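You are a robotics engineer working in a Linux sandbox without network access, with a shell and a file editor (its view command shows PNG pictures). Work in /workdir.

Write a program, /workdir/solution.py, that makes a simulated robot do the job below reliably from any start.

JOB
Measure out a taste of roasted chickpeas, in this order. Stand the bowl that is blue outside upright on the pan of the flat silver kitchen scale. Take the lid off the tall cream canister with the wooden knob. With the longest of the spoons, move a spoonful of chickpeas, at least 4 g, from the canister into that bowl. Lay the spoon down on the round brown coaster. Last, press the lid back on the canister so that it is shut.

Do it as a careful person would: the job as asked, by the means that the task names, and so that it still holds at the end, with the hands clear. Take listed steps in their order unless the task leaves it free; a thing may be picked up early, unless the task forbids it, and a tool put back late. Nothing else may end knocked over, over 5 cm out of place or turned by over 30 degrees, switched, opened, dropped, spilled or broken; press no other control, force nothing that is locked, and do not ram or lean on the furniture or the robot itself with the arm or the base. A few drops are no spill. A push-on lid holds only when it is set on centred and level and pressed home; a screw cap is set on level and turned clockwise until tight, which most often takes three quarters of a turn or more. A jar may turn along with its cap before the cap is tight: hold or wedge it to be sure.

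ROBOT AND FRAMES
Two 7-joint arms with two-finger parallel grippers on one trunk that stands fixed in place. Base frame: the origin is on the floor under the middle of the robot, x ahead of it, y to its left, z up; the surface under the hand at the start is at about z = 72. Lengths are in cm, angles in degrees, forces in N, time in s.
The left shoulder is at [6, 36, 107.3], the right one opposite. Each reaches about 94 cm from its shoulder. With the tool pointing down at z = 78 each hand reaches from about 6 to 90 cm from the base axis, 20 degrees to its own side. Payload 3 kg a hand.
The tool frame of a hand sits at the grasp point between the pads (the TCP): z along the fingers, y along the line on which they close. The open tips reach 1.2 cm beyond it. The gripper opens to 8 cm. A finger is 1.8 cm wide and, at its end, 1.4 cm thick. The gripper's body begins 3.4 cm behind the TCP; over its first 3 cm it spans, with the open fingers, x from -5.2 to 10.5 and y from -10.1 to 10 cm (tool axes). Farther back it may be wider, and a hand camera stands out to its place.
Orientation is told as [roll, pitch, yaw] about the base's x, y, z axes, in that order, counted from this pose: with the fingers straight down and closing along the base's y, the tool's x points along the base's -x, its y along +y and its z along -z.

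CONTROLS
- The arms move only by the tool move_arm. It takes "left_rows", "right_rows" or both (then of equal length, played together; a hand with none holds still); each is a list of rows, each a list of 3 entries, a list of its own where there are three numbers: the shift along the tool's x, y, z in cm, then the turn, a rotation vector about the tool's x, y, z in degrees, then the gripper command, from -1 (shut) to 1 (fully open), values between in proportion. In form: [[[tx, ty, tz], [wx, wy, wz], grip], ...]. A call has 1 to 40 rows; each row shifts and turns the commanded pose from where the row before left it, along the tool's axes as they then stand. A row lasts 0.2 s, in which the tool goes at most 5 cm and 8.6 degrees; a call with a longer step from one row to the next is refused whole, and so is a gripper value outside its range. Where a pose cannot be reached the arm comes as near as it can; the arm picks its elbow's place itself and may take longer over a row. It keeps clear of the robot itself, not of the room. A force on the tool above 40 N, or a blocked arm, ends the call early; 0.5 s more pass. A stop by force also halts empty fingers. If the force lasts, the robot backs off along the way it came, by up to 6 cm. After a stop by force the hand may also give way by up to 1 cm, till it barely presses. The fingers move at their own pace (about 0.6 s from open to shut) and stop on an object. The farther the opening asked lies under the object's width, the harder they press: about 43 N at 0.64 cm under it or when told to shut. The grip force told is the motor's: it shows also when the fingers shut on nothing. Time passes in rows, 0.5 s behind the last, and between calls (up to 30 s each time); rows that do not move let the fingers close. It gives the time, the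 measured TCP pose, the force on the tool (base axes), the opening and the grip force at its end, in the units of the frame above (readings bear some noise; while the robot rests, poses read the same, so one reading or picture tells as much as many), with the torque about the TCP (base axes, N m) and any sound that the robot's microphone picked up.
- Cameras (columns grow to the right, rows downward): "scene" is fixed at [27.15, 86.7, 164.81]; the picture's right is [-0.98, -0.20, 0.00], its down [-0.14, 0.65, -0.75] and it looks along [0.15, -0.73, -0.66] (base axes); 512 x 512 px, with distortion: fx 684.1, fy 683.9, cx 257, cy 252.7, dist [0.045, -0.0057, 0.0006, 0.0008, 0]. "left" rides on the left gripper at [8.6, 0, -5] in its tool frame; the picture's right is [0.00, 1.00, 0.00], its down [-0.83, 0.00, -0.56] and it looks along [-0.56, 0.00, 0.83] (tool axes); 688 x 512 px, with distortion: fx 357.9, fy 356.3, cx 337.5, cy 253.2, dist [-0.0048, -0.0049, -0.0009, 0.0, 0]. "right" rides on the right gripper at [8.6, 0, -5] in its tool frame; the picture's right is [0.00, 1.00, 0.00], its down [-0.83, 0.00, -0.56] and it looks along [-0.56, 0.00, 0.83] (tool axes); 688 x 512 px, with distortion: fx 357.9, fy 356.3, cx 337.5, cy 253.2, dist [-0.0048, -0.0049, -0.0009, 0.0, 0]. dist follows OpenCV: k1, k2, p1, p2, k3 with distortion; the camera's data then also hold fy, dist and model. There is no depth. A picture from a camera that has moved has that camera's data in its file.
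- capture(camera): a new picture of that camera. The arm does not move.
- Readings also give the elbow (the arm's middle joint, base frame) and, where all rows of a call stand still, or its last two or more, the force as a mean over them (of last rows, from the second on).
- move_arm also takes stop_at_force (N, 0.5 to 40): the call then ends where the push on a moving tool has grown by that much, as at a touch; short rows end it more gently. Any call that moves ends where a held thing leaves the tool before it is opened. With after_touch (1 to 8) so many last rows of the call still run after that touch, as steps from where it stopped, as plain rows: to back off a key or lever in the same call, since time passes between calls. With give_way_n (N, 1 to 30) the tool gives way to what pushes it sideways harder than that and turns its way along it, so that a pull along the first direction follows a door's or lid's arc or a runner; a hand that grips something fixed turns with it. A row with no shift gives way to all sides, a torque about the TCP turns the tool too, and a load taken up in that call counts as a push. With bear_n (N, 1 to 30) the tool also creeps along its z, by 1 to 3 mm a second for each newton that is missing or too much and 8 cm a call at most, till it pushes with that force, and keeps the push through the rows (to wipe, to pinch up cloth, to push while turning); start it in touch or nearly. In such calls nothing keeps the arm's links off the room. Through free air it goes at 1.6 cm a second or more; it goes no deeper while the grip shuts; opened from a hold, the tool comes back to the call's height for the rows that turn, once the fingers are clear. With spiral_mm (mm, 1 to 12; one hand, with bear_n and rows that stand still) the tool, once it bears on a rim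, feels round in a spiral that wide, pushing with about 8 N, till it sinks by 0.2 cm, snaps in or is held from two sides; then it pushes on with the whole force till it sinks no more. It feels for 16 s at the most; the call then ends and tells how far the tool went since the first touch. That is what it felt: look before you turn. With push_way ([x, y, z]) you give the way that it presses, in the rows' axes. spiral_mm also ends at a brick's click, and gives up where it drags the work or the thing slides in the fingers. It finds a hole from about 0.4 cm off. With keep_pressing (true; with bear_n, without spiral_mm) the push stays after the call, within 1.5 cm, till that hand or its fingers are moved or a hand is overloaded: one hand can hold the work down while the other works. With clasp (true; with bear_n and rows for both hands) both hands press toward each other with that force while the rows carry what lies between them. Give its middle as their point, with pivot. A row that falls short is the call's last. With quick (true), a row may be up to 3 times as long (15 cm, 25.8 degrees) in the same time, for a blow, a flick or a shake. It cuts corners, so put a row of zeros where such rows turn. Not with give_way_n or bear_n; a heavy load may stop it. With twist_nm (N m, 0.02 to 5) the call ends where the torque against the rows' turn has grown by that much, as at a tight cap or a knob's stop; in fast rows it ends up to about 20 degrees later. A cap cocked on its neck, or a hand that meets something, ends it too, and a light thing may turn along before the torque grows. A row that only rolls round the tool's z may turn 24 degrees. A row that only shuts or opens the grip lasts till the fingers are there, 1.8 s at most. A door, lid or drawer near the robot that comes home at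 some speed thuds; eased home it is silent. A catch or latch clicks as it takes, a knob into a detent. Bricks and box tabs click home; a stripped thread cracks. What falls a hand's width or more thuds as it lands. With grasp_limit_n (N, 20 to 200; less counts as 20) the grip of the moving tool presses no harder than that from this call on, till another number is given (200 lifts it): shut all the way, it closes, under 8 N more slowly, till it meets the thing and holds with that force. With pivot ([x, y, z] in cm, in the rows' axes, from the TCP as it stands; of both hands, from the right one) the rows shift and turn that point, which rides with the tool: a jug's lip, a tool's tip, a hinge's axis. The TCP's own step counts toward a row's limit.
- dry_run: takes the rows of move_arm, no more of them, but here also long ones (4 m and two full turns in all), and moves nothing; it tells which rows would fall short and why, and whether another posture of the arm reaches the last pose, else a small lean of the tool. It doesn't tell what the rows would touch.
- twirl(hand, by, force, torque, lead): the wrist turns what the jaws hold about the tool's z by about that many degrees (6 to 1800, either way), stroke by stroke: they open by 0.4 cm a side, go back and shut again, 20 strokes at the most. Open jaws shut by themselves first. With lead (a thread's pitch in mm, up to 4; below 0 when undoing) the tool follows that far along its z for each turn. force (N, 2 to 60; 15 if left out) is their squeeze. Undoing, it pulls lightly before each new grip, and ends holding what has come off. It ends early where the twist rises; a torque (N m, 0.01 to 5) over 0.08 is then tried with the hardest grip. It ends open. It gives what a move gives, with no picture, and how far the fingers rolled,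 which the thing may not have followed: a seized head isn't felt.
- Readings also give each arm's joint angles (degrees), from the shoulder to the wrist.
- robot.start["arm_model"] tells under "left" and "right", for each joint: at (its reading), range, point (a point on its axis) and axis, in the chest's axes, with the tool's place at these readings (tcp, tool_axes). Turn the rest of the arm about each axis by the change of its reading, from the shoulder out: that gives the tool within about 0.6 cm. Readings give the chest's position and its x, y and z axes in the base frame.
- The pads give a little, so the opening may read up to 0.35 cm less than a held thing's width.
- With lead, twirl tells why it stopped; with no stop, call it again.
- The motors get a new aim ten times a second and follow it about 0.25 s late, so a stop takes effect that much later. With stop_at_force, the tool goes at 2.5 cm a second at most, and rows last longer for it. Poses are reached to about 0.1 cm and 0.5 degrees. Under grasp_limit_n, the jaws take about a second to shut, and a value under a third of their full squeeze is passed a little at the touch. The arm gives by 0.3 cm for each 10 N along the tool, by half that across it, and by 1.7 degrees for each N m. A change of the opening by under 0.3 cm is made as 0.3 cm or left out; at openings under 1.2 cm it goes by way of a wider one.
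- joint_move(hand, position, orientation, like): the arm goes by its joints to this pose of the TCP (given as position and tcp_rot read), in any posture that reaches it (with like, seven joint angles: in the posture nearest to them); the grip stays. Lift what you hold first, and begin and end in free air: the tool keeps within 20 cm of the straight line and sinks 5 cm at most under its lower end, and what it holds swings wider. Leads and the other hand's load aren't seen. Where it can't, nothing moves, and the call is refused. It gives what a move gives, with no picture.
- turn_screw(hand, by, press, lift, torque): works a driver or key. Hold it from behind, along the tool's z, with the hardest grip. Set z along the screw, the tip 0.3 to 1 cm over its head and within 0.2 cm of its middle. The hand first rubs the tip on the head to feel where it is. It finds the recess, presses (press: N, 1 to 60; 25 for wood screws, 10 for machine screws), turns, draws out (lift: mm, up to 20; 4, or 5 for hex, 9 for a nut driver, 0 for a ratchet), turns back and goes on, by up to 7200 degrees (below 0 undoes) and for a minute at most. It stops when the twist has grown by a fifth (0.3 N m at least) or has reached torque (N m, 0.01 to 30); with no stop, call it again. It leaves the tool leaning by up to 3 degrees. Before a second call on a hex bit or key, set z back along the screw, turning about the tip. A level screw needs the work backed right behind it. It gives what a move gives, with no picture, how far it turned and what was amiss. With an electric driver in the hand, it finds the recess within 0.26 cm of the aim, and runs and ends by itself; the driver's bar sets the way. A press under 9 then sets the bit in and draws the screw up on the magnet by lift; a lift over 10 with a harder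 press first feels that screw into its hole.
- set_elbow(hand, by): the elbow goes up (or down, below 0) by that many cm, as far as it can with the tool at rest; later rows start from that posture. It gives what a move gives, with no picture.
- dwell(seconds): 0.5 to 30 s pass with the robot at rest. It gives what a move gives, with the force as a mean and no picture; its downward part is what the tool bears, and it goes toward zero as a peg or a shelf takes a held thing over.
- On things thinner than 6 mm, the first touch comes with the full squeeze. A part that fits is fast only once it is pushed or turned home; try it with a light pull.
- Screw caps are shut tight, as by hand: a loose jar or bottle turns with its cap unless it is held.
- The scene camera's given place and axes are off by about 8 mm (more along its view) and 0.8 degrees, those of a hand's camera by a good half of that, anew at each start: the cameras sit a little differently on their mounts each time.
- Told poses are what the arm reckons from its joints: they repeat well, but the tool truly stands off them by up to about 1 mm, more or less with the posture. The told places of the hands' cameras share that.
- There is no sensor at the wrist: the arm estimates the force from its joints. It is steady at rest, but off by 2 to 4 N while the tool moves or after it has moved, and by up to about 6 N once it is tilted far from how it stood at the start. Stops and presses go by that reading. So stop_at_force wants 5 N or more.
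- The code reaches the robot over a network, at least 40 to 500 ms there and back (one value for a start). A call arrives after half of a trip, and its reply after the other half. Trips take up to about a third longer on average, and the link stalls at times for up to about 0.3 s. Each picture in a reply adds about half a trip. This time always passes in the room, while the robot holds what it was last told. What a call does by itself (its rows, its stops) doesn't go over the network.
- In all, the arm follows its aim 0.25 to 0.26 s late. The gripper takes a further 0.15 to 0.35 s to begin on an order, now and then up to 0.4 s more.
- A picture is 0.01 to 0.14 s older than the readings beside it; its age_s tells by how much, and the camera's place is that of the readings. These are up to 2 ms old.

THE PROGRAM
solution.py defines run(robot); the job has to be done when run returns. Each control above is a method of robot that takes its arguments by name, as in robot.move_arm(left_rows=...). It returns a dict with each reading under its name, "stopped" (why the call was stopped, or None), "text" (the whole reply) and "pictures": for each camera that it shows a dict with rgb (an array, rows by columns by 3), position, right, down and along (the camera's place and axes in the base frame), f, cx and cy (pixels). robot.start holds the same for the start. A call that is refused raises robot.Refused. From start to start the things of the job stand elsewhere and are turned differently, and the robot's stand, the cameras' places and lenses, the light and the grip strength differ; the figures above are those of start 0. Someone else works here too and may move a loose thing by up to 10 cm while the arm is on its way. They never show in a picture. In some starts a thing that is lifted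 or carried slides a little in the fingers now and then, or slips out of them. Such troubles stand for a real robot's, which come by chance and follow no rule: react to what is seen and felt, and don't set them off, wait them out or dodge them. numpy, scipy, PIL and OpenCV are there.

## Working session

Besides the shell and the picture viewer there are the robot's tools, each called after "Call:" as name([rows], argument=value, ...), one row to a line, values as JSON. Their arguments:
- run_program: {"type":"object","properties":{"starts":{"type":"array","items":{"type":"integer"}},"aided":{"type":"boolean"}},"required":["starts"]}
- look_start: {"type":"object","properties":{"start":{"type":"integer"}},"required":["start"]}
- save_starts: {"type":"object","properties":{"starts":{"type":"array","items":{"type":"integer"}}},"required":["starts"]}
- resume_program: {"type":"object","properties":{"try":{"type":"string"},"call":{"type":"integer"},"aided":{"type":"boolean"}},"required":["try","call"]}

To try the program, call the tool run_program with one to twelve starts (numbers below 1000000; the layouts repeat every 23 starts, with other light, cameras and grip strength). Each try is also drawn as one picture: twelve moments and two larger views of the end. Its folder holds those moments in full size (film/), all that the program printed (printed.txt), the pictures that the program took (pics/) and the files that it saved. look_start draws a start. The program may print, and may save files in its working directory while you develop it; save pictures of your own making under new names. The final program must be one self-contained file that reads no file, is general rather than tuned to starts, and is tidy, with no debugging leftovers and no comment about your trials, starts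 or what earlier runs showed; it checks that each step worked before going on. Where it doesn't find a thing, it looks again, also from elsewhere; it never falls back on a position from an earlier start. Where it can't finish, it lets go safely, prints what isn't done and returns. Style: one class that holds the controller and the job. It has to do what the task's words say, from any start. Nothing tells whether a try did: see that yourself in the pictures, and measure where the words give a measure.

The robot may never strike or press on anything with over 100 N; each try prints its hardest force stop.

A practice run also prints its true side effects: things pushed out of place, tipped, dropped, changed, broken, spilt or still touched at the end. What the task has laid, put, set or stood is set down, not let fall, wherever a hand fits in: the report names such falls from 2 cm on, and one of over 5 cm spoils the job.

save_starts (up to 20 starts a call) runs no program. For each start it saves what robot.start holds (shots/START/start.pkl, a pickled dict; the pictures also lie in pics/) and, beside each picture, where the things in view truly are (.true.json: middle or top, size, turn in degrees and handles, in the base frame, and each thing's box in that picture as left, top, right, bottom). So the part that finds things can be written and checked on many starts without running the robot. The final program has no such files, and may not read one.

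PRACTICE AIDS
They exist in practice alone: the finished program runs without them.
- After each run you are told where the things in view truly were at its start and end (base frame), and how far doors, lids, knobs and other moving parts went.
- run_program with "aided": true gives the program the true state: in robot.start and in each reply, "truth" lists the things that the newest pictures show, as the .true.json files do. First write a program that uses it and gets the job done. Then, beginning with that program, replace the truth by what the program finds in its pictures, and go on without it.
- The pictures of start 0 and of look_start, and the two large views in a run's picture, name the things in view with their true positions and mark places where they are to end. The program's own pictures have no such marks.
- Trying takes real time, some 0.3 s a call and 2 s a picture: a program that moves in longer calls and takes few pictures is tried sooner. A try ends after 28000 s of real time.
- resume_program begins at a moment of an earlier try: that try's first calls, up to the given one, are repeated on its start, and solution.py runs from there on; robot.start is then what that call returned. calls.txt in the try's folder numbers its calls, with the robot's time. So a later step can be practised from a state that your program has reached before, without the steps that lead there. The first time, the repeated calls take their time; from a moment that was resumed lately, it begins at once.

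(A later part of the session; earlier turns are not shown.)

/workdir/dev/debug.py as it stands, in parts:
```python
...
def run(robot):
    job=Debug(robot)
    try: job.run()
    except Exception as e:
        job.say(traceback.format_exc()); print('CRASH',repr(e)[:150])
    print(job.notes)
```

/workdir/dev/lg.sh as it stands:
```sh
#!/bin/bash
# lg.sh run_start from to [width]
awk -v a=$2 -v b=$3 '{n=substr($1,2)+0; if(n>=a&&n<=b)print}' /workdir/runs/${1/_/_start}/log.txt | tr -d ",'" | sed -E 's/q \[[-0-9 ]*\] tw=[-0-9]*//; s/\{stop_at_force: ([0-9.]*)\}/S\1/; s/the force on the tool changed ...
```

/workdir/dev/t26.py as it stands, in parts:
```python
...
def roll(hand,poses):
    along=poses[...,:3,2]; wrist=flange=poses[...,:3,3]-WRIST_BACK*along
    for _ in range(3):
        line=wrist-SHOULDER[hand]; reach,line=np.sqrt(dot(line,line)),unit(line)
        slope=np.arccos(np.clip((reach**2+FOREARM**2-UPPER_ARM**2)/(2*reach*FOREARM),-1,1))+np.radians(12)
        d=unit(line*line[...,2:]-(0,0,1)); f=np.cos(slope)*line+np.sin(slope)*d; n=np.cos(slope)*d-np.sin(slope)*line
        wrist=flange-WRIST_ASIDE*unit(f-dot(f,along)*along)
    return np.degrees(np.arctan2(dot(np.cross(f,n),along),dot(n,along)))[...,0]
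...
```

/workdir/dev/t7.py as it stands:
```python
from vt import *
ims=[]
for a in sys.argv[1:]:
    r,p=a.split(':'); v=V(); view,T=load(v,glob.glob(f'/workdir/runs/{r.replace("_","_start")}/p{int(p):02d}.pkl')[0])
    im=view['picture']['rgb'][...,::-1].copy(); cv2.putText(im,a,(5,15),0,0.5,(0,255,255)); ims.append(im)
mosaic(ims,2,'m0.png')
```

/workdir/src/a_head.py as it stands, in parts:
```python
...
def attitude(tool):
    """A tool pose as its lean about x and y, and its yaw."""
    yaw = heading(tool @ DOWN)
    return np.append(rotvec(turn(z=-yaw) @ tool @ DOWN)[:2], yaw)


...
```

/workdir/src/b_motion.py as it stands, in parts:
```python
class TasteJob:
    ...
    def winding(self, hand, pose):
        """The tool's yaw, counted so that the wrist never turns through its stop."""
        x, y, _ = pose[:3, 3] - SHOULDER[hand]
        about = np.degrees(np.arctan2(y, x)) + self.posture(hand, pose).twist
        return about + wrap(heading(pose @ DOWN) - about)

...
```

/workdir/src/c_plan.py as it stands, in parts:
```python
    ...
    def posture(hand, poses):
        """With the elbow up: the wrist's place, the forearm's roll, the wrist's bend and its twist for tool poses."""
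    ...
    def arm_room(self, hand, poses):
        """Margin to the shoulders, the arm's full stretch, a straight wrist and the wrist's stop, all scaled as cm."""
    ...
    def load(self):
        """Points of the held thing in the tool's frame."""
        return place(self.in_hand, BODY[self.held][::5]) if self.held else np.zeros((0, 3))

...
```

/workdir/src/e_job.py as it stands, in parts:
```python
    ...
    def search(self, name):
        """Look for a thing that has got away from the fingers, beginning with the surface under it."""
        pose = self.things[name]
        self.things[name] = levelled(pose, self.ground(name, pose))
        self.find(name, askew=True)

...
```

View /workdir/runs/015_start50/film.png

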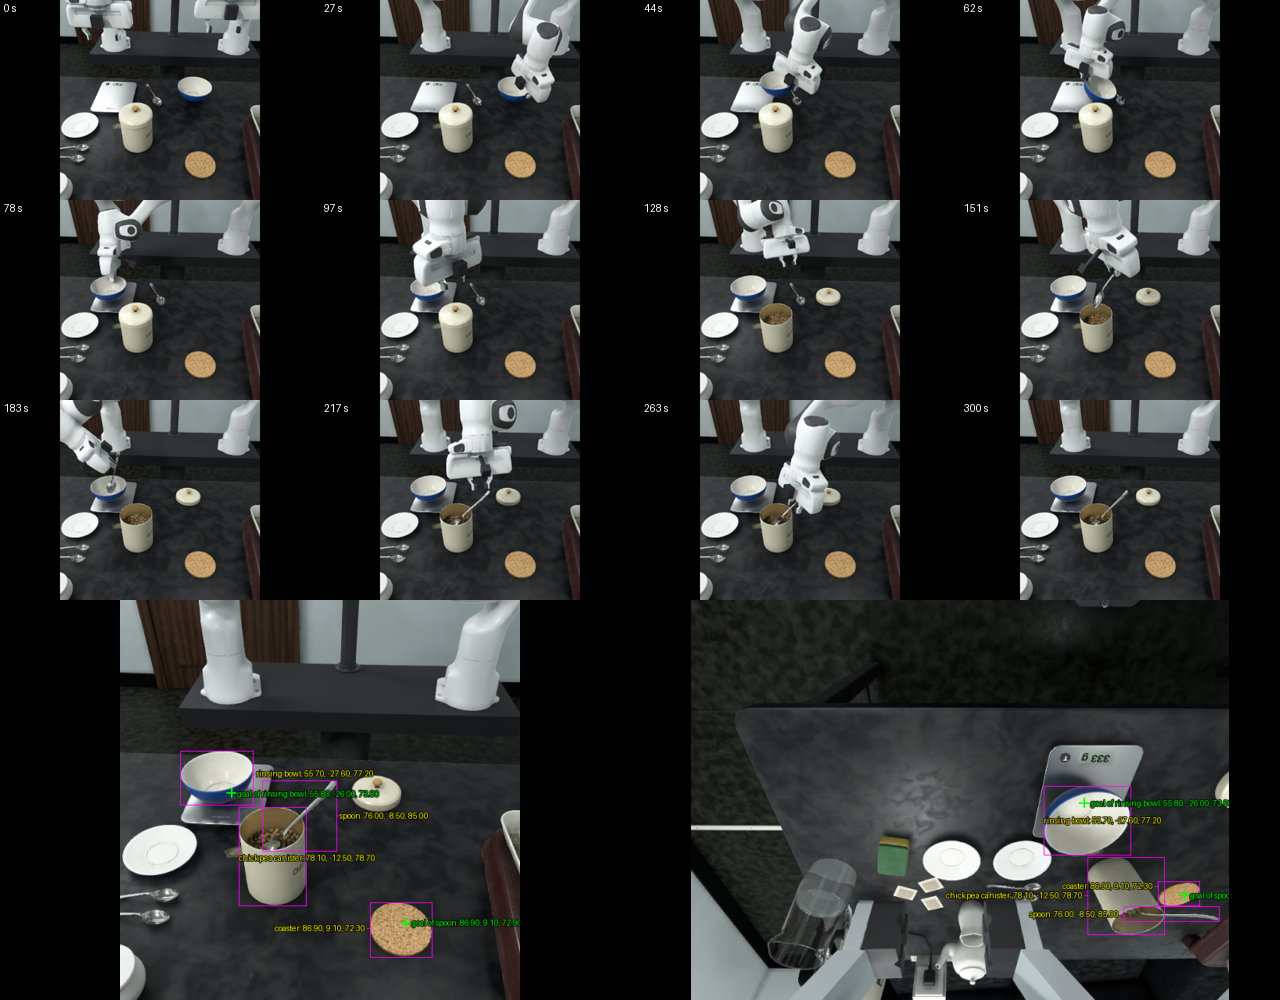

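```bash
cd /workdir/dev && python3 t7.py 015_50:28 015_50:29 015_50:31 015_50:34 && python3 - <<'EOF'
import pickle
for p in (1,27,29,30,31,32,34):
    d=pickle.load(open(f'/workdir/runs/015_start50/p{p:02d}.pkl','rb'))
    print(p,[t for t in d['truth'] if t['name']=='spoon'])
EOF
cd ..; grep -h "^\[.*grasp.*spoon" runs/01[0-5]*/log.txt | sed -E 's/.*(True|False) (\[[^]]*\]).*(tilt=[0-9/]*).*/\2 \3/' | sort | uniq -c | awk '{print $NF}' | sort | uniq -c
```

```text
1 [{'name': 'spoon', 'centre': [50.6, -9.4, 72.9], 'size': [18.9, 3.9, 1.8], 'yaw': 22.0, 'tilt': 0, 'foot_top_z': [72.0, 73.8], 'handles': [[48.2, -10.4, 72.8]]}]
27 [{'name': 'spoon', 'centre': [50.1, -7.7, 72.9], 'size': [18.9, 3.9, 1.8], 'yaw': 23.0, 'tilt': 17, 'foot_top_z': [71.4, 74.4], 'handles': [[47.7, -8.7, 72.9]]}]
29 [{'name': 'spoon', 'centre': [50.1, -7.7, 72.9], 'size': [18.9, 3.9, 1.8], 'yaw': 23.0, 'tilt': 17, 'foot_top_z': [71.4, 74.4], 'handles': [[47.7, -8.7, 72.9]]}]
30 [{'name': 'spoon', 'centre': [50.1, -7.7, 72.9], 'size': [18.9, 3.9, 1.8], 'yaw': 24.0, 'tilt': 18, 'foot_top_z': [71.4, 74.5], 'handles': [[47.7, -8.7, 72.9]]}]
31 [{'name': 'spoon', 'centre': [50.1, -7.7, 75.9], 'size': [18.9, 3.9, 1.8], 'yaw': 24.0, 'tilt': 18, 'foot_top_z': [74.3, 77.4], 'handles': [[47.7, -8.8, 75.9]]}]
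32 [{'name': 'spoon', 'centre': [73.4, -7.2, 88.7], 'size': [18.9, 3.9, 1.8], 'yaw': -43.0, 'tilt': 23, 'foot_top_z': [84.8, 92.6], 'handles': [[71.5, -5.5, 87.9]]}]
34 [{'name': 'spoon', 'centre': [73.1, -6.8, 87.7], 'size': [18.9, 3.9, 1.8], 'yaw': -36.0, 'tilt': 88, 'foot_top_z': [82.5, 92.8], 'handles': [[71.2, -5.4, 86.7]]}]
      4 'take:867']
      6 'take:903']
     31 tilt=0/0
      6 tilt=0/1
      2 tilt=0/17
      1 tilt=0/18
      2 tilt=0/2
      3 tilt=0/4
      2 tilt=0/5
      1 tilt=0/7
      1 tilt=0/9
      1 tilt=10/0
      1 tilt=10/2
      1 tilt=10/4
      1 tilt=13/15
      1 tilt=17/5
      1 tilt=18/17
      1 tilt=8/1
      7 tilt=9/0
```

View /workdir/dev/m0.png

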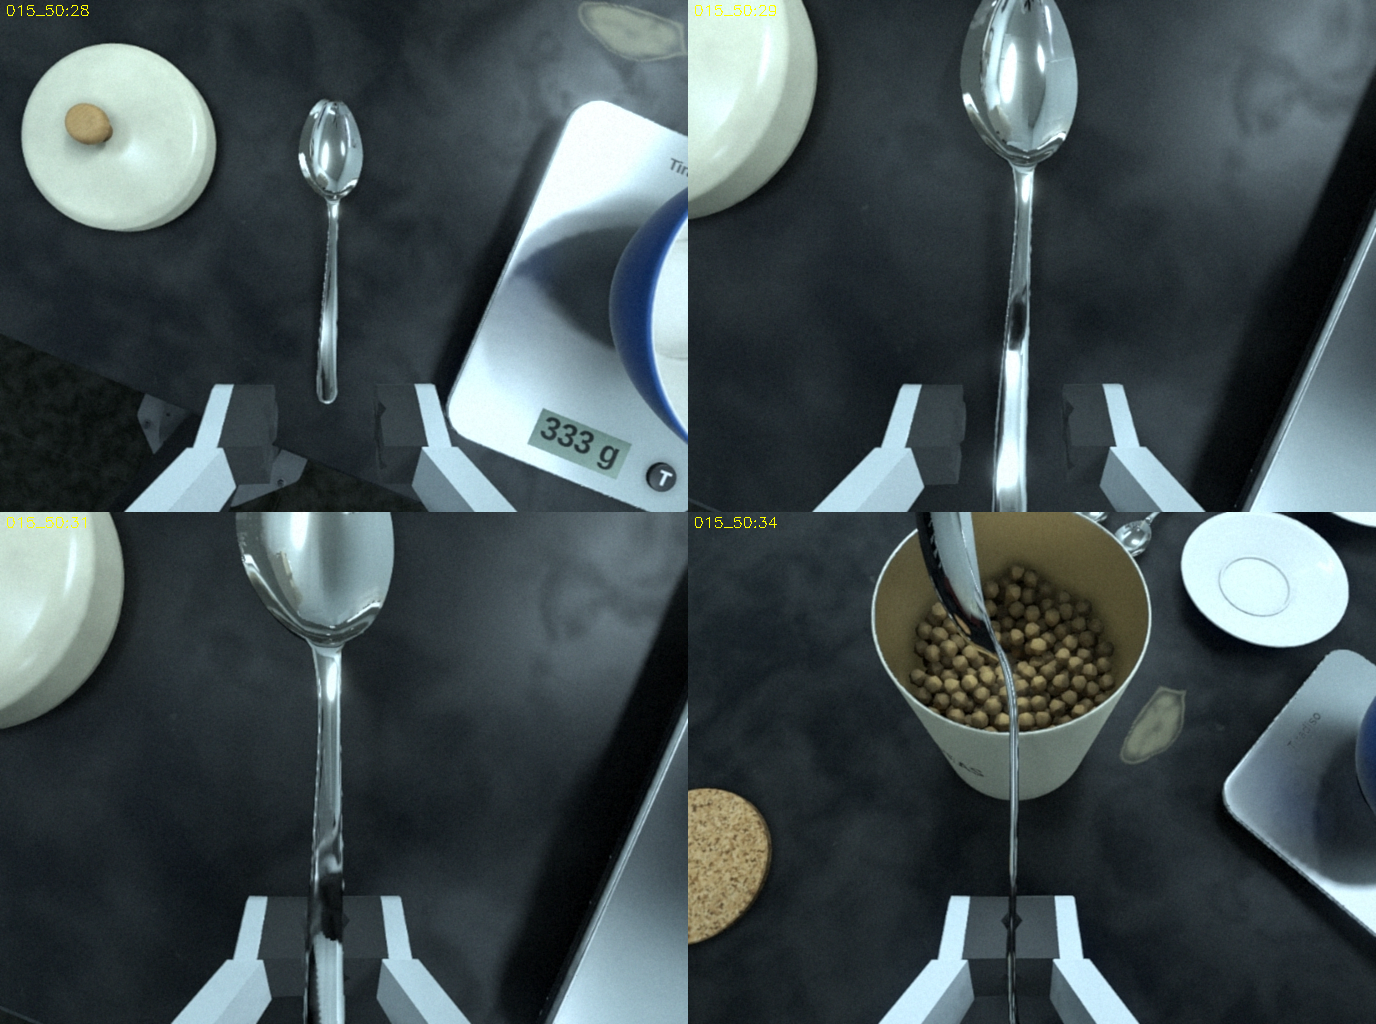

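```bash
cd /workdir && awk '{n=substr($1,2)+0; if(n>=84&&n<=140)print}' runs/015_start48/log.txt | tr -d ",'" | sed -E 's/\{stop_at_force: ([0-9.]*)\}/S\1/; s/the force on the tool changed.*/FORCE/; s/  +/ /g' | cut -c1-215
```

```text
[84 118s] look p26 spoon True [1.00/297] moved=0.08 err=[-0.05 0.11 0.0] tilt=0/0 yaw=0
[85 122s] mv l 15 S6 [47.68 2.82 73.49] d=0.40/0.5 F [0.4 0.7 2.4] w 2.57 q [8 40 24 123 41 27 48] tw=37 row 15 (left hand): FORCE
[86 123s] mv l 1 [47.62 2.81 73.61] d=0.07/0.1 F [0.7 0.8 1.6] w 2.57 q [8 40 24 124 41 27 48] tw=37 
[87 125s] mv l 3 [47.63 2.82 73.61] d=0.01/0.0 F [0.5 0.7 1.7] w 0.95 q [8 40 24 124 41 27 48] tw=37 
[88 125s] grasp p27 spoon True [0.98/181 0.98/182] err=[0.05 0.11 0.0] tilt=0/0 yaw=-1 in_hand [2.55 0.03 3.55] bias [ 0.03 -0. 0.07] [-0. -0.5 0. ]
[89 126s] mv l 4 [47.57 2.8 76.66] d=0.08/0.0 F [1.3 -0.6 0.9] w 0.95 q [8 35 25 126 41 30 50] tw=40 
[90 126s] hold p28 spoon [0.95/176 0.95/177] [ 0. -0. 0.] [-0. -0. 0.] err=[-0.08 0.05 0.05] tilt=0/0 yaw=-0
[92 132s] mv l 40 [58.08 -5.73 89.71] d=5.93/99.0 F [0.6 -0.3 0.0] w 0.95 q [32 71 17 30 -10 116 10] tw=7 
[92 132s] ERROR the left hand stopped short: out of reach [serve:1141 scoop:1102 hover:1009 carry:999 travel:364 go:331]
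[92 132s] RECOVER 
[93 134s] mv l 9 [57.86 -5.64 93.06] d=8.94/0.0 F [1.5 -0.3 -0.5] w 0.95 q [33 70 15 26 -8 120 10] tw=7 
[95 138s] mv l 1 [52.74 23.54 102.6] d=0.09/0.0 F [1.4 -0.3 -0.5] w 0.95 q [9 -8 6 134 1 53 14] tw=15 
[97 144s] mv l 27 [62.07 -10.3 88.41] d=0.09/0.3 F [1.5 -1.0 -2.4] w 0.95 q [39 48 13 78 -55 70 -60] tw=-63 
[98 144s] hold p29 spoon [0.61/115 0.91/172] [ 0.07 -0.12 0.02] [-0. -0.3 0.1] err=[0.08 0.12 0.08] tilt=8/7 yaw=0
[99 144s] look p30 canister True [0.99/207] moved=0.14 err=[-0.06 0.05 0.05] tilt=0/0
[100 146s] mv l 2 [62.05 -10.54 88.23] d=0.07/0.2 F [1.1 -0.6 -2.3] w 0.95 q [39 48 13 78 -56 70 -60] tw=-63 
[101 148s] mv l 11 [64.41 -8.2 98.55] d=0.13/0.3 F [0.0 -0.3 1.3] w 0.95 q [7 48 39 71 -8 72 -96] tw=-110 
[102 152s] mv l 14 S7.0 [64.6 -8.03 92.29] d=0.09/0.2 F [-0.1 0.4 1.9] w 0.95 q [7 52 38 73 -8 66 -98] tw=-113 
[103 155s] mv l 14 S10 [65.84 -6.78 88.12] d=0.07/0.1 F [-0.4 0.3 1.6] w 0.95 q [11 52 32 76 -16 60 -94] tw=-108 
[104 162s] mv l 32 S10 [61.99 -10.52 87.8] d=0.04/0.3 F [0.9 -1.1 -2.4] w 0.95 q [42 49 9 78 -52 68 -60] tw=-63 
[105 162s] hold p31 spoon [0.65/121 0.93/172] [0.06 0.03 0.15] [ 0. -10. 0.5] err=[0.08 0.1 0.09] tilt=2/3 yaw=-0
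[106 164s] mv l 5 [61.87 -10.67 87.87] d=0.05/0.2 F [1.9 -1.5 -1.7] w 0.95 q [47 51 5 76 -58 74 -56] tw=-58 
[108 171s] mv l 30 [45.85 -26.9 85.04] d=0.10/0.3 F [1.5 -0.4 -3.1] w 0.97 q [63 59 10 66 -60 78 -56] tw=-58 
[109 171s] hold p32 spoon [0.83/153 0.91/168] [-0. -0.06 0.07] [-0. -0.5 0.1] err=[0.03 0.13 0.08] tilt=7/7 yaw=1
[110 171s] look p33 bowl True [0.87/215] moved=0.14 err=[0.11 0.13 0.0] tilt=0/0
[111 172s] mv l 2 [45.78 -26.8 84.92] d=0.07/0.3 F [1.8 -1.0 -2.8] w 0.97 q [63 59 9 66 -61 78 -55] tw=-57 
[112 180s] mv l 33 S7.0 [53.52 -22.29 90.28] d=0.15/0.2 F [0.2 0.6 1.4] w 0.95 q [18 68 49 56 -9 76 -101] tw=-117 
[113 182s] mv l 4 [53.52 -22.48 90.21] d=0.06/0.2 F [0.9 -0.2 2.2] w 0.95 q [18 68 49 56 -9 77 -101] tw=-117 
[114 183s] mv l 3 [53.54 -22.46 90.2] d=0.03/0.1 F [0.8 -0.2 2.4] w 0.95 q [18 68 49 56 -9 77 -101] tw=-117 
[115 184s] mv l 3 [53.51 -22.5 97.13] d=0.09/0.0 F [0.5 0.5 1.5] w 0.95 q [19 64 50 53 -8 82 -99] tw=-114 
[117 187s] mv l 12 [37.81 -15.67 92.2] d=0.14/0.3 F [1.8 -0.5 -0.1] w 0.94 q [26 25 38 115 -47 50 -70] tw=-81 
[118 187s] look p34 scale True [0.97/68] moved=0.06 err=[0.08 0.12 0.0] tilt=0/0
[118 187s] display p34 341.0
[118 187s] STEP rest_spoon
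[120 195s] mv l 32 [80.95 13.01 77.22] d=0.32/0.4 F [-0.6 -0.2 -1.5] w 0.94 q [11 59 8 79 -93 27 -70] tw=-74 
[121 195s] hold p35 spoon [0.48/87 0.85/148] [0.18 0.02 0.21] [ -0.1 -15.5 -0.4] err=[0.18 0.21 0.03] tilt=13/14 yaw=0
[122 195s] look p36 coaster True [1.00/115] moved=0.12 err=[-0.02 0.11 0.0] tilt=0/0
[123 198s] mv l 11 [80.65 12.97 82.58] d=5.74/0.6 F [0.7 -0.5 -0.8] w 0.95 q [17 51 3 86 -114 33 -46] tw=-46 row 11 (left hand): the force on the tool passed its limit at 40 N (th
[123 198s] ERROR the left hand stopped short: stopped in row 11 (left hand): the force on the tool passed its limit at 40 N (the readings are from after the stop); the commanded pose is now the measured one [rest_sp
[123 198s] RECOVER 
[124 199s] mv l 3 [80.6 12.95 84.55] d=0.06/0.0 F [1.0 -0.4 -1.7] w 0.95 q [17 49 3 87 -112 33 -48] tw=-48 
[125 199s] NOREACH [81. 17. 74.] [ -0. 61. 165.] left hand would fall short: row 3 4 5 6 7 8 9 10 11 12 13 14 (row 3: the arm is stretched; short by 0.5 cm and 14.0 degrees; no clear posture reaches the last pose fr
[126 206s] mv l 23 [80.51 16.6 76.98] d=0.21/0.3 F [0.4 0.6 -1.6] w 0.92 q [-37 90 64 85 -164 28 -89] tw=0 
[127 206s] hold p37 spoon [0.30/53 0.82/106] [ 0.2 -0.1 0.22] [ -0.4 -16.9 -3.1] err=[0.14 0.02 0.04] tilt=15/15 yaw=-1
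[128 206s] look p38 coaster True [1.00/90] moved=0.09 err=[-0.1 0.07 0.0] tilt=0/0
[129 211s] mv l 29 [79.98 16.24 101.64] d=24.96/0.7 F [0.4 0.6 -1.3] w 0.88 q [-50 80 82 102 -164 35 -94] tw=-2 
[129 211s] ERROR the left hand stopped short: out of reach [rest_spoon:1153 hover:1014 carry:999 travel:364 go:331]
[129 211s] RECOVER 
[130 213s] mv l 1 [80.12 16.4 102.68] d=0.22/0.0 F [1.1 1.5 -2.0] w 0.88 q [-50 79 82 102 -162 35 -94] tw=-2 
[132 218s] mv l 1 [62.33 20.28 99.4] d=0.27/0.4 F [0.0 0.8 -0.1] w 0.0 q [-6 18 26 107 -18 69 -33] tw=-38 
[132 218s] RECOVER 
[133 219s] mv l 3 [62.34 20.27 99.4] d=0.01/0.1 F [0.1 0.8 -0.2] w 2.59 q [-6 18 26 107 -18 69 -33] tw=-38 
[134 221s] mv l 6 [62.29 20.3 107.39] d=0.06/0.1 F [0.8 -1.5 -1.0] w 2.59 q [-6 14 26 100 -15 78 -36] tw=-40 
[135 221s] look p39 spoon True [0.00/0 0.89/90] moved=10.06 err=[-0.01 0.17 0.0] tilt=0/14 yaw=2
[136 225s] mv l 9 [74.37 15.48 86.45] d=0.11/0.4 F [1.5 -1.1 0.4] w 2.59 q [10 58 18 59 -25 84 -22] tw=-28 
[137 225s] look p40 spoon True [0.90/182] moved=0.23 err=[0.2 0.28 0.0] tilt=0/14 yaw=0
[138 226s] mv l 2 [74.64 15.47 83.61] d=0.11/0.6 F [1.1 -0.1 0.1] w 2.59 q [10 60 17 59 -25 81 -22] tw=-28 
[139 230s] mv l 15 S7.0 [74.6 15.49 76.52] d=0.05/0.5 F [1.4 -0.4 0.7] w 2.59 q [11 68 16 55 -26 77 -23] tw=-28 
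[140 230s] look p41 spoon True [0.89/243] moved=0.03 err=[0.17 0.3 0.0] tilt=0/14 yaw=0
```

```bash
cd /workdir && dev/lg.sh 015_66 96 165 150 | grep -v "mv . [0-9]* \[.*w 2.[56]" ; grep -h NOREACH runs/015*/log.txt | cut -c1-200
```

```text
[96 148s] mv r 16 [57.48 -0.15 88.5] d=0.21/0.3 F [0.7 -0.5 1.7] w 0.0 row 16 (right hand): the held thing left the tool; the commanded pose 
[96 148s] ERROR the spoon slipped out of the fingers [serve:1141 scoop:1102 hover:1009 carry:999 travel:364 go:327 move:324 play:290 send:1258 send:28
[96 148s] RECOVER 
[99 152s] look p30 spoon False [0.00/19 0.38/31 0.37/21 0.58/33] moved=0.00 err=[2.43 -11.18 0.0] tilt=0/14 yaw=37
[102 155s] look p31 spoon False [0.39/20 0.50/26 0.26/24 0.43/19] moved=0.00 err=[2.43 -11.18 0.0] tilt=0/14 yaw=37
[105 162s] look p32 spoon True [0.24/14 0.88/123 0.65/22 0.31/16] moved=11.46 err=[-0.33 -0.06 0.0] tilt=0/14 yaw=-0
[108 173s] look p33 spoon True [0.88/161] moved=0.11 err=[-0.34 -0.17 0.0] tilt=0/14 yaw=-0
[110 178s] mv l 15 S7.0 [56.97 6.19 76.22] d=0.08/0.2 F [0.8 1.8 0.0] w 2.6 
[111 178s] look p34 spoon True [0.82/216] moved=0.07 err=[-0.27 -0.16 0.0] tilt=0/14 yaw=-1
[112 182s] mv l 15 S6 [57.07 6.15 73.23] d=0.43/0.1 F [0.5 1.9 0.2] w 2.6 row 15 (left hand): FORCE
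[114 185s] mv l 3 [57.03 6.23 73.35] d=0.01/0.0 F [1.0 1.6 -0.2] w 0.65 
[115 185s] grasp p35 spoon True [0.94/137 0.92/135] err=[0.03 -0.16 0.0] tilt=0/2 yaw=-1 in_hand [-0.45 0.04 1.35] bias [0.02 0.01 0.05] [-0. -0.8 -0.
[116 187s] mv l 4 [57.04 6.23 76.37] d=0.02/0.0 F [1.6 0.7 0.6] w 0.65 
[117 187s] hold p36 spoon [0.95/139 0.97/141] [0. 0. 0.] [ 0. 0. -0.] err=[-0.05 -0.21 0.02] tilt=0/2 yaw=-0
[118 191s] mv l 14 [47.95 3.82 75.16] d=0.04/0.3 F [0.7 2.4 1.3] w 0.65 
[119 191s] hold p37 spoon [0.54/78 0.96/140] [0.03 0.06 0.02] [-0. 0.3 0.3] err=[-0.24 -0.09 -0.02] tilt=0/3 yaw=-0
[120 194s] mv l 8 S6 [48.05 3.78 73.41] d=0.05/0.2 F [1.1 2.9 1.5] w 0.65 
[123 198s] look p38 spoon True [0.96/176] moved=0.08 err=[-0.17 -0.08 0.0] tilt=0/4 yaw=0
[126 209s] look p39 spoon True [0.84/180] moved=0.15 err=[-0.12 0.05 0.0] tilt=0/4 yaw=0
[128 214s] mv r 14 S7.0 [52.35 6.47 76.59] d=0.06/0.4 F [-0.1 0.1 4.6] w 2.6 
[129 214s] look p40 spoon True [0.99/276] moved=0.06 err=[-0.07 0.03 0.0] tilt=0/4 yaw=0
[130 218s] mv r 15 S6 [52.27 6.46 73.49] d=0.47/0.2 F [-0.3 0.2 2.6] w 2.6 row 15 (right hand): FORCE
[132 220s] mv r 3 [52.28 6.47 73.6] d=0.01/0.0 F [-0.2 -1.7 3.1] w 0.99 
[133 220s] grasp p41 spoon True [0.98/181 0.99/183] err=[-0.07 -0.07 0.0] tilt=0/4 yaw=-1 in_hand [3.6 0.09 3. ] bias [0.02 0.01 0.1 ] [ 0. -0.8 -0. ]
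[134 222s] mv r 4 [52.29 6.49 76.63] d=0.04/0.2 F [0.7 0.5 0.5] w 0.99 
[135 222s] hold p42 spoon [0.98/182 1.00/185] [-0. 0. 0.] [ 0. 0. -0.] err=[-0.07 0.05 -0.05] tilt=0/4 yaw=-0
[137 228s] mv r 23 [57.62 -0.18 88.35] d=0.08/0.3 F [2.6 0.6 0.2] w 0.99 
[138 228s] hold p43 spoon [0.84/153 0.97/169] [-0.22 0.02 0. ] [-0. 3.6 0.4] err=[-0.23 -0.08 0.26] tilt=12/9 yaw=-1
[139 228s] look p44 canister True [0.59/85 0.60/87] moved=0.37 err=[-0.24 0.07 0.05] tilt=0/0
[140 230s] mv r 2 [57.37 -0.5 88.29] d=0.07/0.4 F [1.8 0.8 -2.0] w 0.99 
[141 233s] mv r 11 [59.1 -3.47 98.67] d=0.14/0.3 F [-0.8 0.1 1.2] w 0.99 
[142 236s] mv r 13 S7.0 [59.19 -3.68 92.61] d=0.06/0.2 F [-1.4 2.3 5.3] w 0.99 
[143 240s] mv r 15 S10 [60.08 -5.1 88.24] d=0.08/0.4 F [-1.3 3.3 3.8] w 0.99 
[144 247s] mv r 31 S10 [57.37 -0.49 87.91] d=0.05/0.4 F [1.4 1.3 -1.8] w 0.99 
[145 247s] hold p45 spoon [0.85/148 0.97/184] [ 0.12 -0.03 0.13] [ 0. -10.6 0.3] err=[-0.11 -0.02 0.01] tilt=2/5 yaw=-1
[146 249s] mv r 6 [57.29 -0.34 87.88] d=0.03/0.5 F [0.8 -0.1 -0.9] w 0.99 
[148 255s] mv r 26 [45.08 -15.26 84.9] d=0.14/0.2 F [-0.2 1.4 -0.7] w 0.99 
[149 255s] hold p46 spoon [0.92/175 0.97/183] [0. 0. 0.] [0. 0. 0.] err=[-0.11 0.03 0.01] tilt=8/8 yaw=0
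[150 255s] look p47 bowl True [0.95/170] moved=0.41 err=[-0.24 0.08 0.0] tilt=0/0
[151 257s] mv r 2 [44.87 -15.44 85.03] d=0.08/0.5 F [3.2 0.8 -1.8] w 0.99 
[152 265s] mv r 34 S7.0 [48.07 -21.21 88.78] d=2.79/14.5 F [-1.6 0.5 1.7] w 0.99 row 31 (right hand): FORCE
[153 266s] mv r 3 [48.07 -21.19 88.78] d=0.02/0.0 F [-2.2 0.0 2.0] w 0.99 
[154 267s] mv r 3 [48.01 -21.13 95.76] d=0.09/0.0 F [-1.1 1.7 1.8] w 0.99 
[154 267s] ERROR the spoon met something in the bowl [serve:1142 pour:1126]
[154 267s] RECOVER 
[155 268s] mv r 3 [48.07 -21.16 97.78] d=0.07/0.1 F [-1.6 -0.7 1.0] w 0.99 
[157 272s] mv r 14 [42.54 -23.53 92.21] d=0.08/0.1 F [0.4 1.6 -0.3] w 0.99 
[158 272s] look p48 scale True [0.97/83] moved=0.34 err=[-0.18 0.08 0.0] tilt=0/0
[158 272s] display p48 344.0
[158 272s] STEP rest_spoon
[159 277s] mv r 18 [41.55 7.85 75.39] d=0.17/0.2 F [1.0 -0.8 -1.4] w 0.99 
[160 277s] hold p49 spoon [0.88/167 0.99/187] [-0.03 0.03 0.02] [-0. 0. 0.] err=[-0.23 -0.0 0.04] tilt=0/4 yaw=-0
[161 280s] mv r 7 S6 [41.58 7.95 73.83] d=0.10/0.2 F [1.3 0.5 1.7] w 0.99 
[164 284s] look p50 spoon True [0.93/181] moved=0.06 err=[-0.22 0.06 0.0] tilt=0/0 yaw=-0
[125 199s] NOREACH [81. 17. 74.] [ -0.  61. 165.] left hand would fall short: row 3, 4, 5, 6, 7, 8, 9, 10, 11, 12, 13, 14 (row 3: the arm is stretched; short by 0.5 cm and 14.0 degrees; no clear postu
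```

```bash
cd /workdir && cat > dev/slips.py <<'EOF'
import re,glob,sys,numpy as np
n=0; grasps={}
for f in sorted(glob.glob('/workdir/runs/0[0-9]*/log.txt')):
    if int(f.split('/')[-2][:3])<8: continue
    n+=1; t0=None; name=None
    for l in open(f):
        m=re.match(r'\[(\d+) (\d+)s\]\s+(.*)',l)
        if not m: continue
        t=int(m[2]); s=m[3]
        if s.startswith('mv'):
            p=np.array(eval(re.search(r'\[[-\d., ]+\]',s)[0])); w=float(re.search(r' w ([-\d.]+)',s)[1])
            if name:
                L+=np.linalg.norm(p-last)
                if w<{'bowl':.55,'lid':.7,'spoon':.3}[name]:
                    print(f.split('/')[-2],name,f'#{k[name]}','t',t-t0,'path %.0f'%L,'up %.0f'%(p[2]-z0),'w',w,'left' if 'left the tool' in s else ''); name=None
                elif w>2.3: name=None
            last=p
        if s.startswith('STEP survey'): k={'bowl':0,'lid':0,'spoon':0}
        g=re.match(r'grasp p\d+ (\w+) True',s)
        if g: name=g[1]; t0=t; L=0; z0=last[2]; k[name]+=1; grasps[name]=grasps.get(name,0)+1
print(n,grasps)
EOF
python3 dev/slips.py
```

```text
009_start17 bowl #1 t 8 path 37 up 4 w 0.32 
010_start46 lid #2 t 5 path 12 up 12 w 0.0 left
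010_start50 bowl #1 t 1 path 3 up 3 w 0.29 
010_start50 bowl #2 t 13 path 55 up 4 w 0.31 
010_start51 bowl #1 t 2 path 8 up 4 w 0.0 left
010_start51 spoon #1 t 3 path 9 up 9 w 0.0 left
010_start51 spoon #2 t 1 path 3 up 3 w 0.0 left
011_start56 bowl #1 t 2 path 3 up 3 w 0.45 
011_start56 spoon #1 t 2 path 3 up 3 w 0.0 left
011_start56 lid #2 t 4 path 16 up 16 w 0.0 left
011_start60 spoon #2 t 4 path 16 up 16 w 0.0 left
012_start60 bowl #1 t 14 path 34 up 3 w 0.43 
012_start60 bowl #2 t 8 path 17 up 4 w 0.31 
012_start62 bowl #1 t 21 path 45 up 4 w 0.43 
015_start48 spoon #1 t 93 path 294 up 26 w 0.0 
015_start50 bowl #1 t 13 path 28 up 5 w 0.34 
015_start50 spoon #1 t 24 path 58 up 14 w 0.21 
015_start66 bowl #1 t 1 path 2 up 2 w 0.34 
015_start66 spoon #1 t 6 path 25 up 15 w 0.0 left
015_start68 spoon #1 t 66 path 187 up 3 w 0.14 
36 {'bowl': 42, 'lid': 63, 'spoon': 49}
```

```bash
cd /workdir/dev && cat > t30.py <<'EOF'
from sim import *
class M(Mock):
    def send(s,paths,**o):
        for h,p in paths.items():
            P=np.array([s.tools[h],*p]); r=s.arm_room(h,P)
            if r.min()<-1:
                W=s.posture(h,P)
                for i in range(0,len(P),3): print(P[i][:3,3].round(0),attitude(P[i]).round(0),'room%.1f roll%.0f bend%.0f tw%.0f wind%.0f'%(r[i],W.roll[i],W.bend[i],W.twist[i],s.winding(h,P[i])))
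        super().send(paths,**o)
M(2).run()
EOF
python3 t30.py
```

```text
[48.  3. 76.] [-0. 33. 58.] room6.6 roll-58 bend40 tw40 wind58
[48.  3. 84.] [-0. 33. 58.] room7.1 roll-51 bend44 tw48 wind58
[49.  2. 89.] [-0. 33. 53.] room6.8 roll-44 bend52 tw51 wind53
[51.  1. 89.] [-0. 34. 37.] room7.4 roll-35 bend63 tw45 wind37
[53. -1. 89.] [-0. 35. 20.] room8.2 roll-27 bend75 tw37 wind20
[55. -2. 89.] [-0. 35.  4.] room7.5 roll-20 bend86 tw29 wind4
[57. -4. 89.] [ -0.  36. -12.] room3.2 roll-13 bend98 tw20 wind-12
[58. -6. 89.] [ -0.  37. -28.] room-0.1 roll-6 bend112 tw9 wind-28
[59. -7. 89.] [ -0.  37. -44.] room-2.3 roll3 bend118 tw-4 wind-44
[60. -8. 89.] [ -0.  38. -60.] room-3.1 roll11 bend117 tw-18 wind-60
[60. -9. 89.] [ -0.  39. -76.] room-2.6 roll20 bend113 tw-32 wind-76
[ 61. -10.  89.] [ -0.  39. -92.] room-0.9 roll27 bend108 tw-46 wind-92
[ 61. -10.  89.] [  -0.   40. -108.] room1.5 roll33 bend90 tw-52 wind-108
[ 62. -11.  89.] [   0.   41. -124.] room4.6 roll40 bend76 tw-59 wind-124
Done, with 9 g of chickpeas in the bowl.
```

```bash
cd /workdir && python3 - <<'EOF'
import pickle,glob,re
for d in sorted(glob.glob('runs/01[0-25]*')):
    log=open(d+'/log.txt').read()
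    m=re.search(r'hold p(\d+) bowl (.*)',log)
    if not m: continue
    r=pickle.load(open(f'{d}/p{m[1]}.pkl','rb')); h=r['hand']; r=r['read']
    print(d[5:],r[h+'_gripper_force'],r[h+'_gripper_width'],re.search(r'tilt=\S+',m[2])[0] if 'tilt' in m[2] else '', 'slips',len(re.findall('ERROR the bowl slipped',log)), 'other',len(re.findall('ERROR the (lid|spoon) slipped',log)))
EOF
dev/lg.sh 015_68 79 126 150 | grep -v "mv . [0-9]* \[.*w 2.[56]"
```

```text
010_start46 22.0 0.98 tilt=6/6 slips 0 other 1
010_start47 25.0 0.96 tilt=5/5 slips 0 other 0
010_start48 27.1 0.94 tilt=4/5 slips 0 other 0
010_start49 37.1 1.08 tilt=5/5 slips 0 other 0
010_start50 23.7 0.29 tilt=0/8 slips 1 other 0
010_start51 31.2 0.94 tilt=5/4 slips 1 other 2
010_start52 42.3 1.04 tilt=3/3 slips 0 other 0
010_start53 37.9 1.06 tilt=4/4 slips 0 other 0
011_start54 33.6 1.09 tilt=4/4 slips 0 other 0
011_start55 30.8 1.08 tilt=5/5 slips 0 other 0
011_start56 38.7 1.09 tilt=4/4 slips 1 other 2
011_start57 31.9 0.94 tilt=4/5 slips 0 other 0
011_start58 26.4 1.12 tilt=6/6 slips 0 other 0
011_start59 25.3 1.05 tilt=5/5 slips 0 other 0
011_start60 27.5 1.09 tilt=6/6 slips 0 other 1
011_start61 41.2 0.95 tilt=3/3 slips 0 other 0
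012_start57 32.3 0.94 tilt=5/5 slips 0 other 0
012_start60 27.5 1.09 tilt=5/5 slips 2 other 0
012_start61 41.3 0.94 tilt=3/3 slips 0 other 0
012_start62 42.4 1.05 tilt=3/3 slips 1 other 0
012_start63 35.6 0.93 tilt=4/4 slips 0 other 0
012_start64 21.0 1.12 tilt=5/6 slips 0 other 0
012_start65 28.1 0.95 tilt=5/5 slips 0 other 0
012_start66 20.0 1.04 tilt=6/6 slips 0 other 0
015_start48 26.9 1.13 tilt=6/6 slips 0 other 0
015_start50 23.8 0.96 tilt=5/5 slips 1 other 1
015_start60 27.9 0.94 tilt=5/5 slips 0 other 0
015_start63 35.6 0.93 tilt=4/4 slips 0 other 0
015_start66 19.6 0.96 tilt=5/5 slips 1 other 1
015_start67 33.0 1.09 tilt=4/5 slips 0 other 0
015_start68 32.1 1.1 tilt=5/5 slips 0 other 1
015_start69 37.5 0.92 tilt=5/5 slips 0 other 0
[79 105s] look p25 spoon True [0.00/0 0.90/147 0.20/32 0.15/16] moved=8.31 err=[0.09 -0.13 0.0] tilt=0/17 yaw=-3
[81 108s] look p26 spoon True [0.89/176] moved=0.39 err=[-0.08 0.21 0.0] tilt=0/17 yaw=0
[83 113s] mv l 14 S7.0 [32.92 -2.13 76.5] d=0.11/0.2 F [1.6 -0.4 0.3] w 2.64 
[84 113s] look p27 spoon True [0.91/253] moved=0.01 err=[-0.09 0.22 0.0] tilt=0/17 yaw=0
[85 116s] mv l 15 S6 [32.86 -2.14 73.48] d=0.45/0.2 F [0.0 1.4 1.1] w 2.64 row 15 (left hand): FORCE
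[87 119s] mv l 3 [32.79 -2.13 73.57] d=0.07/0.5 F [1.8 1.0 0.8] w 0.93 
[88 119s] grasp p28 spoon True [0.94/178 0.84/161] err=[0.11 0.02 0.0] tilt=0/17 yaw=-2 in_hand [3.9 0.15 3.11] bias [ 0.12 -0.03 0.56] [-0.1 -5.5 -0.
[89 120s] mv l 4 [32.83 -2.15 76.57] d=0.04/0.1 F [0.3 -0.4 -1.3] w 0.93 
[90 120s] hold p29 spoon [0.85/162 0.92/180] [ 0. -0. -0.] [ 0. -0. -0.] err=[0.41 0.14 -0.01] tilt=0/17 yaw=-0
[92 126s] mv l 20 [55.84 -11.5 88.17] d=0.08/0.5 F [0.8 -0.7 1.7] w 0.93 
[93 126s] hold p30 spoon [0.85/161 0.90/178] [ 0. -0. -0.] [ 0. -0. -0.] err=[0.33 0.01 0.06] tilt=8/18 yaw=-0
[94 126s] look p31 canister True [0.73/112] moved=0.15 err=[0.09 -0.03 0.05] tilt=0/0
[95 127s] mv l 2 [55.92 -11.62 88.14] d=0.09/0.3 F [-0.7 -1.3 0.0] w 0.93 
[96 130s] mv l 11 [59.05 -9.73 98.99] d=0.09/0.2 F [0.3 1.6 -1.1] w 0.93 
[97 133s] mv l 13 S7.0 [59.22 -9.7 93.14] d=0.08/0.2 F [-0.8 -0.8 -0.2] w 0.93 
[98 137s] mv l 15 S10 [60.5 -8.81 88.66] d=0.11/0.3 F [0.6 0.3 0.3] w 0.93 
[99 143s] mv l 29 S10 [55.91 -11.55 87.74] d=0.05/0.4 F [0.9 0.7 -0.6] w 0.93 
[100 143s] hold p32 spoon [0.92/174 0.91/181] [ 0. -0. -0.] [ 0. -0. -0.] err=[0.4 -0.13 0.23] tilt=8/19 yaw=-1
[101 144s] mv l 1 [55.92 -11.54 87.71] d=0.03/0.3 F [0.1 0.5 0.0] w 0.93 
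[103 152s] mv l 33 [37.02 -30.39 84.87] d=0.13/0.6 F [1.6 -2.1 -0.9] w 0.93 
[104 152s] hold p33 spoon [0.71/134 0.90/179] [ 0.15 -0.01 0.11] [-0. -4.5 -1.3] err=[0.44 0.17 -0.08] tilt=3/19 yaw=0
[105 152s] look p34 bowl True [0.97/153] moved=0.21 err=[0.07 0.14 0.0] tilt=0/0
[106 153s] mv l 3 [37.03 -30.62 84.86] d=0.07/0.3 F [0.9 0.1 -0.5] w 0.93 
[107 162s] mv l 34 S7.0 [43.5 -24.13 90.73] d=0.09/0.2 F [0.5 -0.6 -1.1] w 0.93 
[108 163s] mv l 4 [43.67 -24.07 90.66] d=0.15/0.2 F [0.6 1.2 -0.7] w 0.93 
[109 164s] mv l 3 [43.68 -24.06 90.67] d=0.02/0.0 F [0.4 1.3 -0.7] w 0.93 
[110 165s] mv l 3 [43.68 -24.02 97.65] d=0.04/0.1 F [1.0 1.8 -1.9] w 0.93 
[112 169s] mv l 17 [29.11 -15.14 92.19] d=0.08/0.4 F [0.4 -0.7 -0.9] w 0.93 
[113 169s] look p35 scale True [0.99/75] moved=0.04 err=[0.05 0.0 0.0] tilt=0/0
[113 169s] display p35 339.0
[113 169s] STEP rest_spoon
[115 178s] mv l 40 [73.46 7.37 89.88] d=0.13/0.5 F [-0.1 -0.2 -1.1] w 0.93 
[116 183s] mv l 17 [81.16 11.36 76.83] d=0.14/0.7 F [0.9 0.8 -1.7] w 0.9 
[117 183s] hold p36 spoon [0.71/143 0.82/165] [0.37 0.08 0.16] [-0. -8.8 -0. ] err=[-0.19 -0.75 -0.65] tilt=7/27 yaw=-1
[118 183s] look p37 coaster True [0.98/121] moved=0.28 err=[-0.12 -0.04 0.0] tilt=0/0
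[119 185s] mv l 8 [80.9 11.52 76.75] d=0.06/0.7 F [0.6 -0.9 -1.3] w 0.14 
[119 185s] ERROR the spoon slipped out of the fingers [rest_spoon:1153 hover:1014 carry:999 travel:364 go:327 move:324 play:290 send:1258 send:280]
[119 185s] RECOVER 
[122 189s] look p38 spoon True [0.18/35 0.97/170 0.39/74 0.51/84] moved=3.79 err=[-0.17 -0.1 0.0] tilt=0/0 yaw=0
[124 192s] look p39 spoon True [0.90/166] moved=0.06 err=[-0.13 -0.14 0.0] tilt=0/0 yaw=0
[126 196s] mv l 14 S7.0 [83.5 11.38 76.61] d=0.06/0.4 F [-0.2 0.0 1.0] w 2.64 
```

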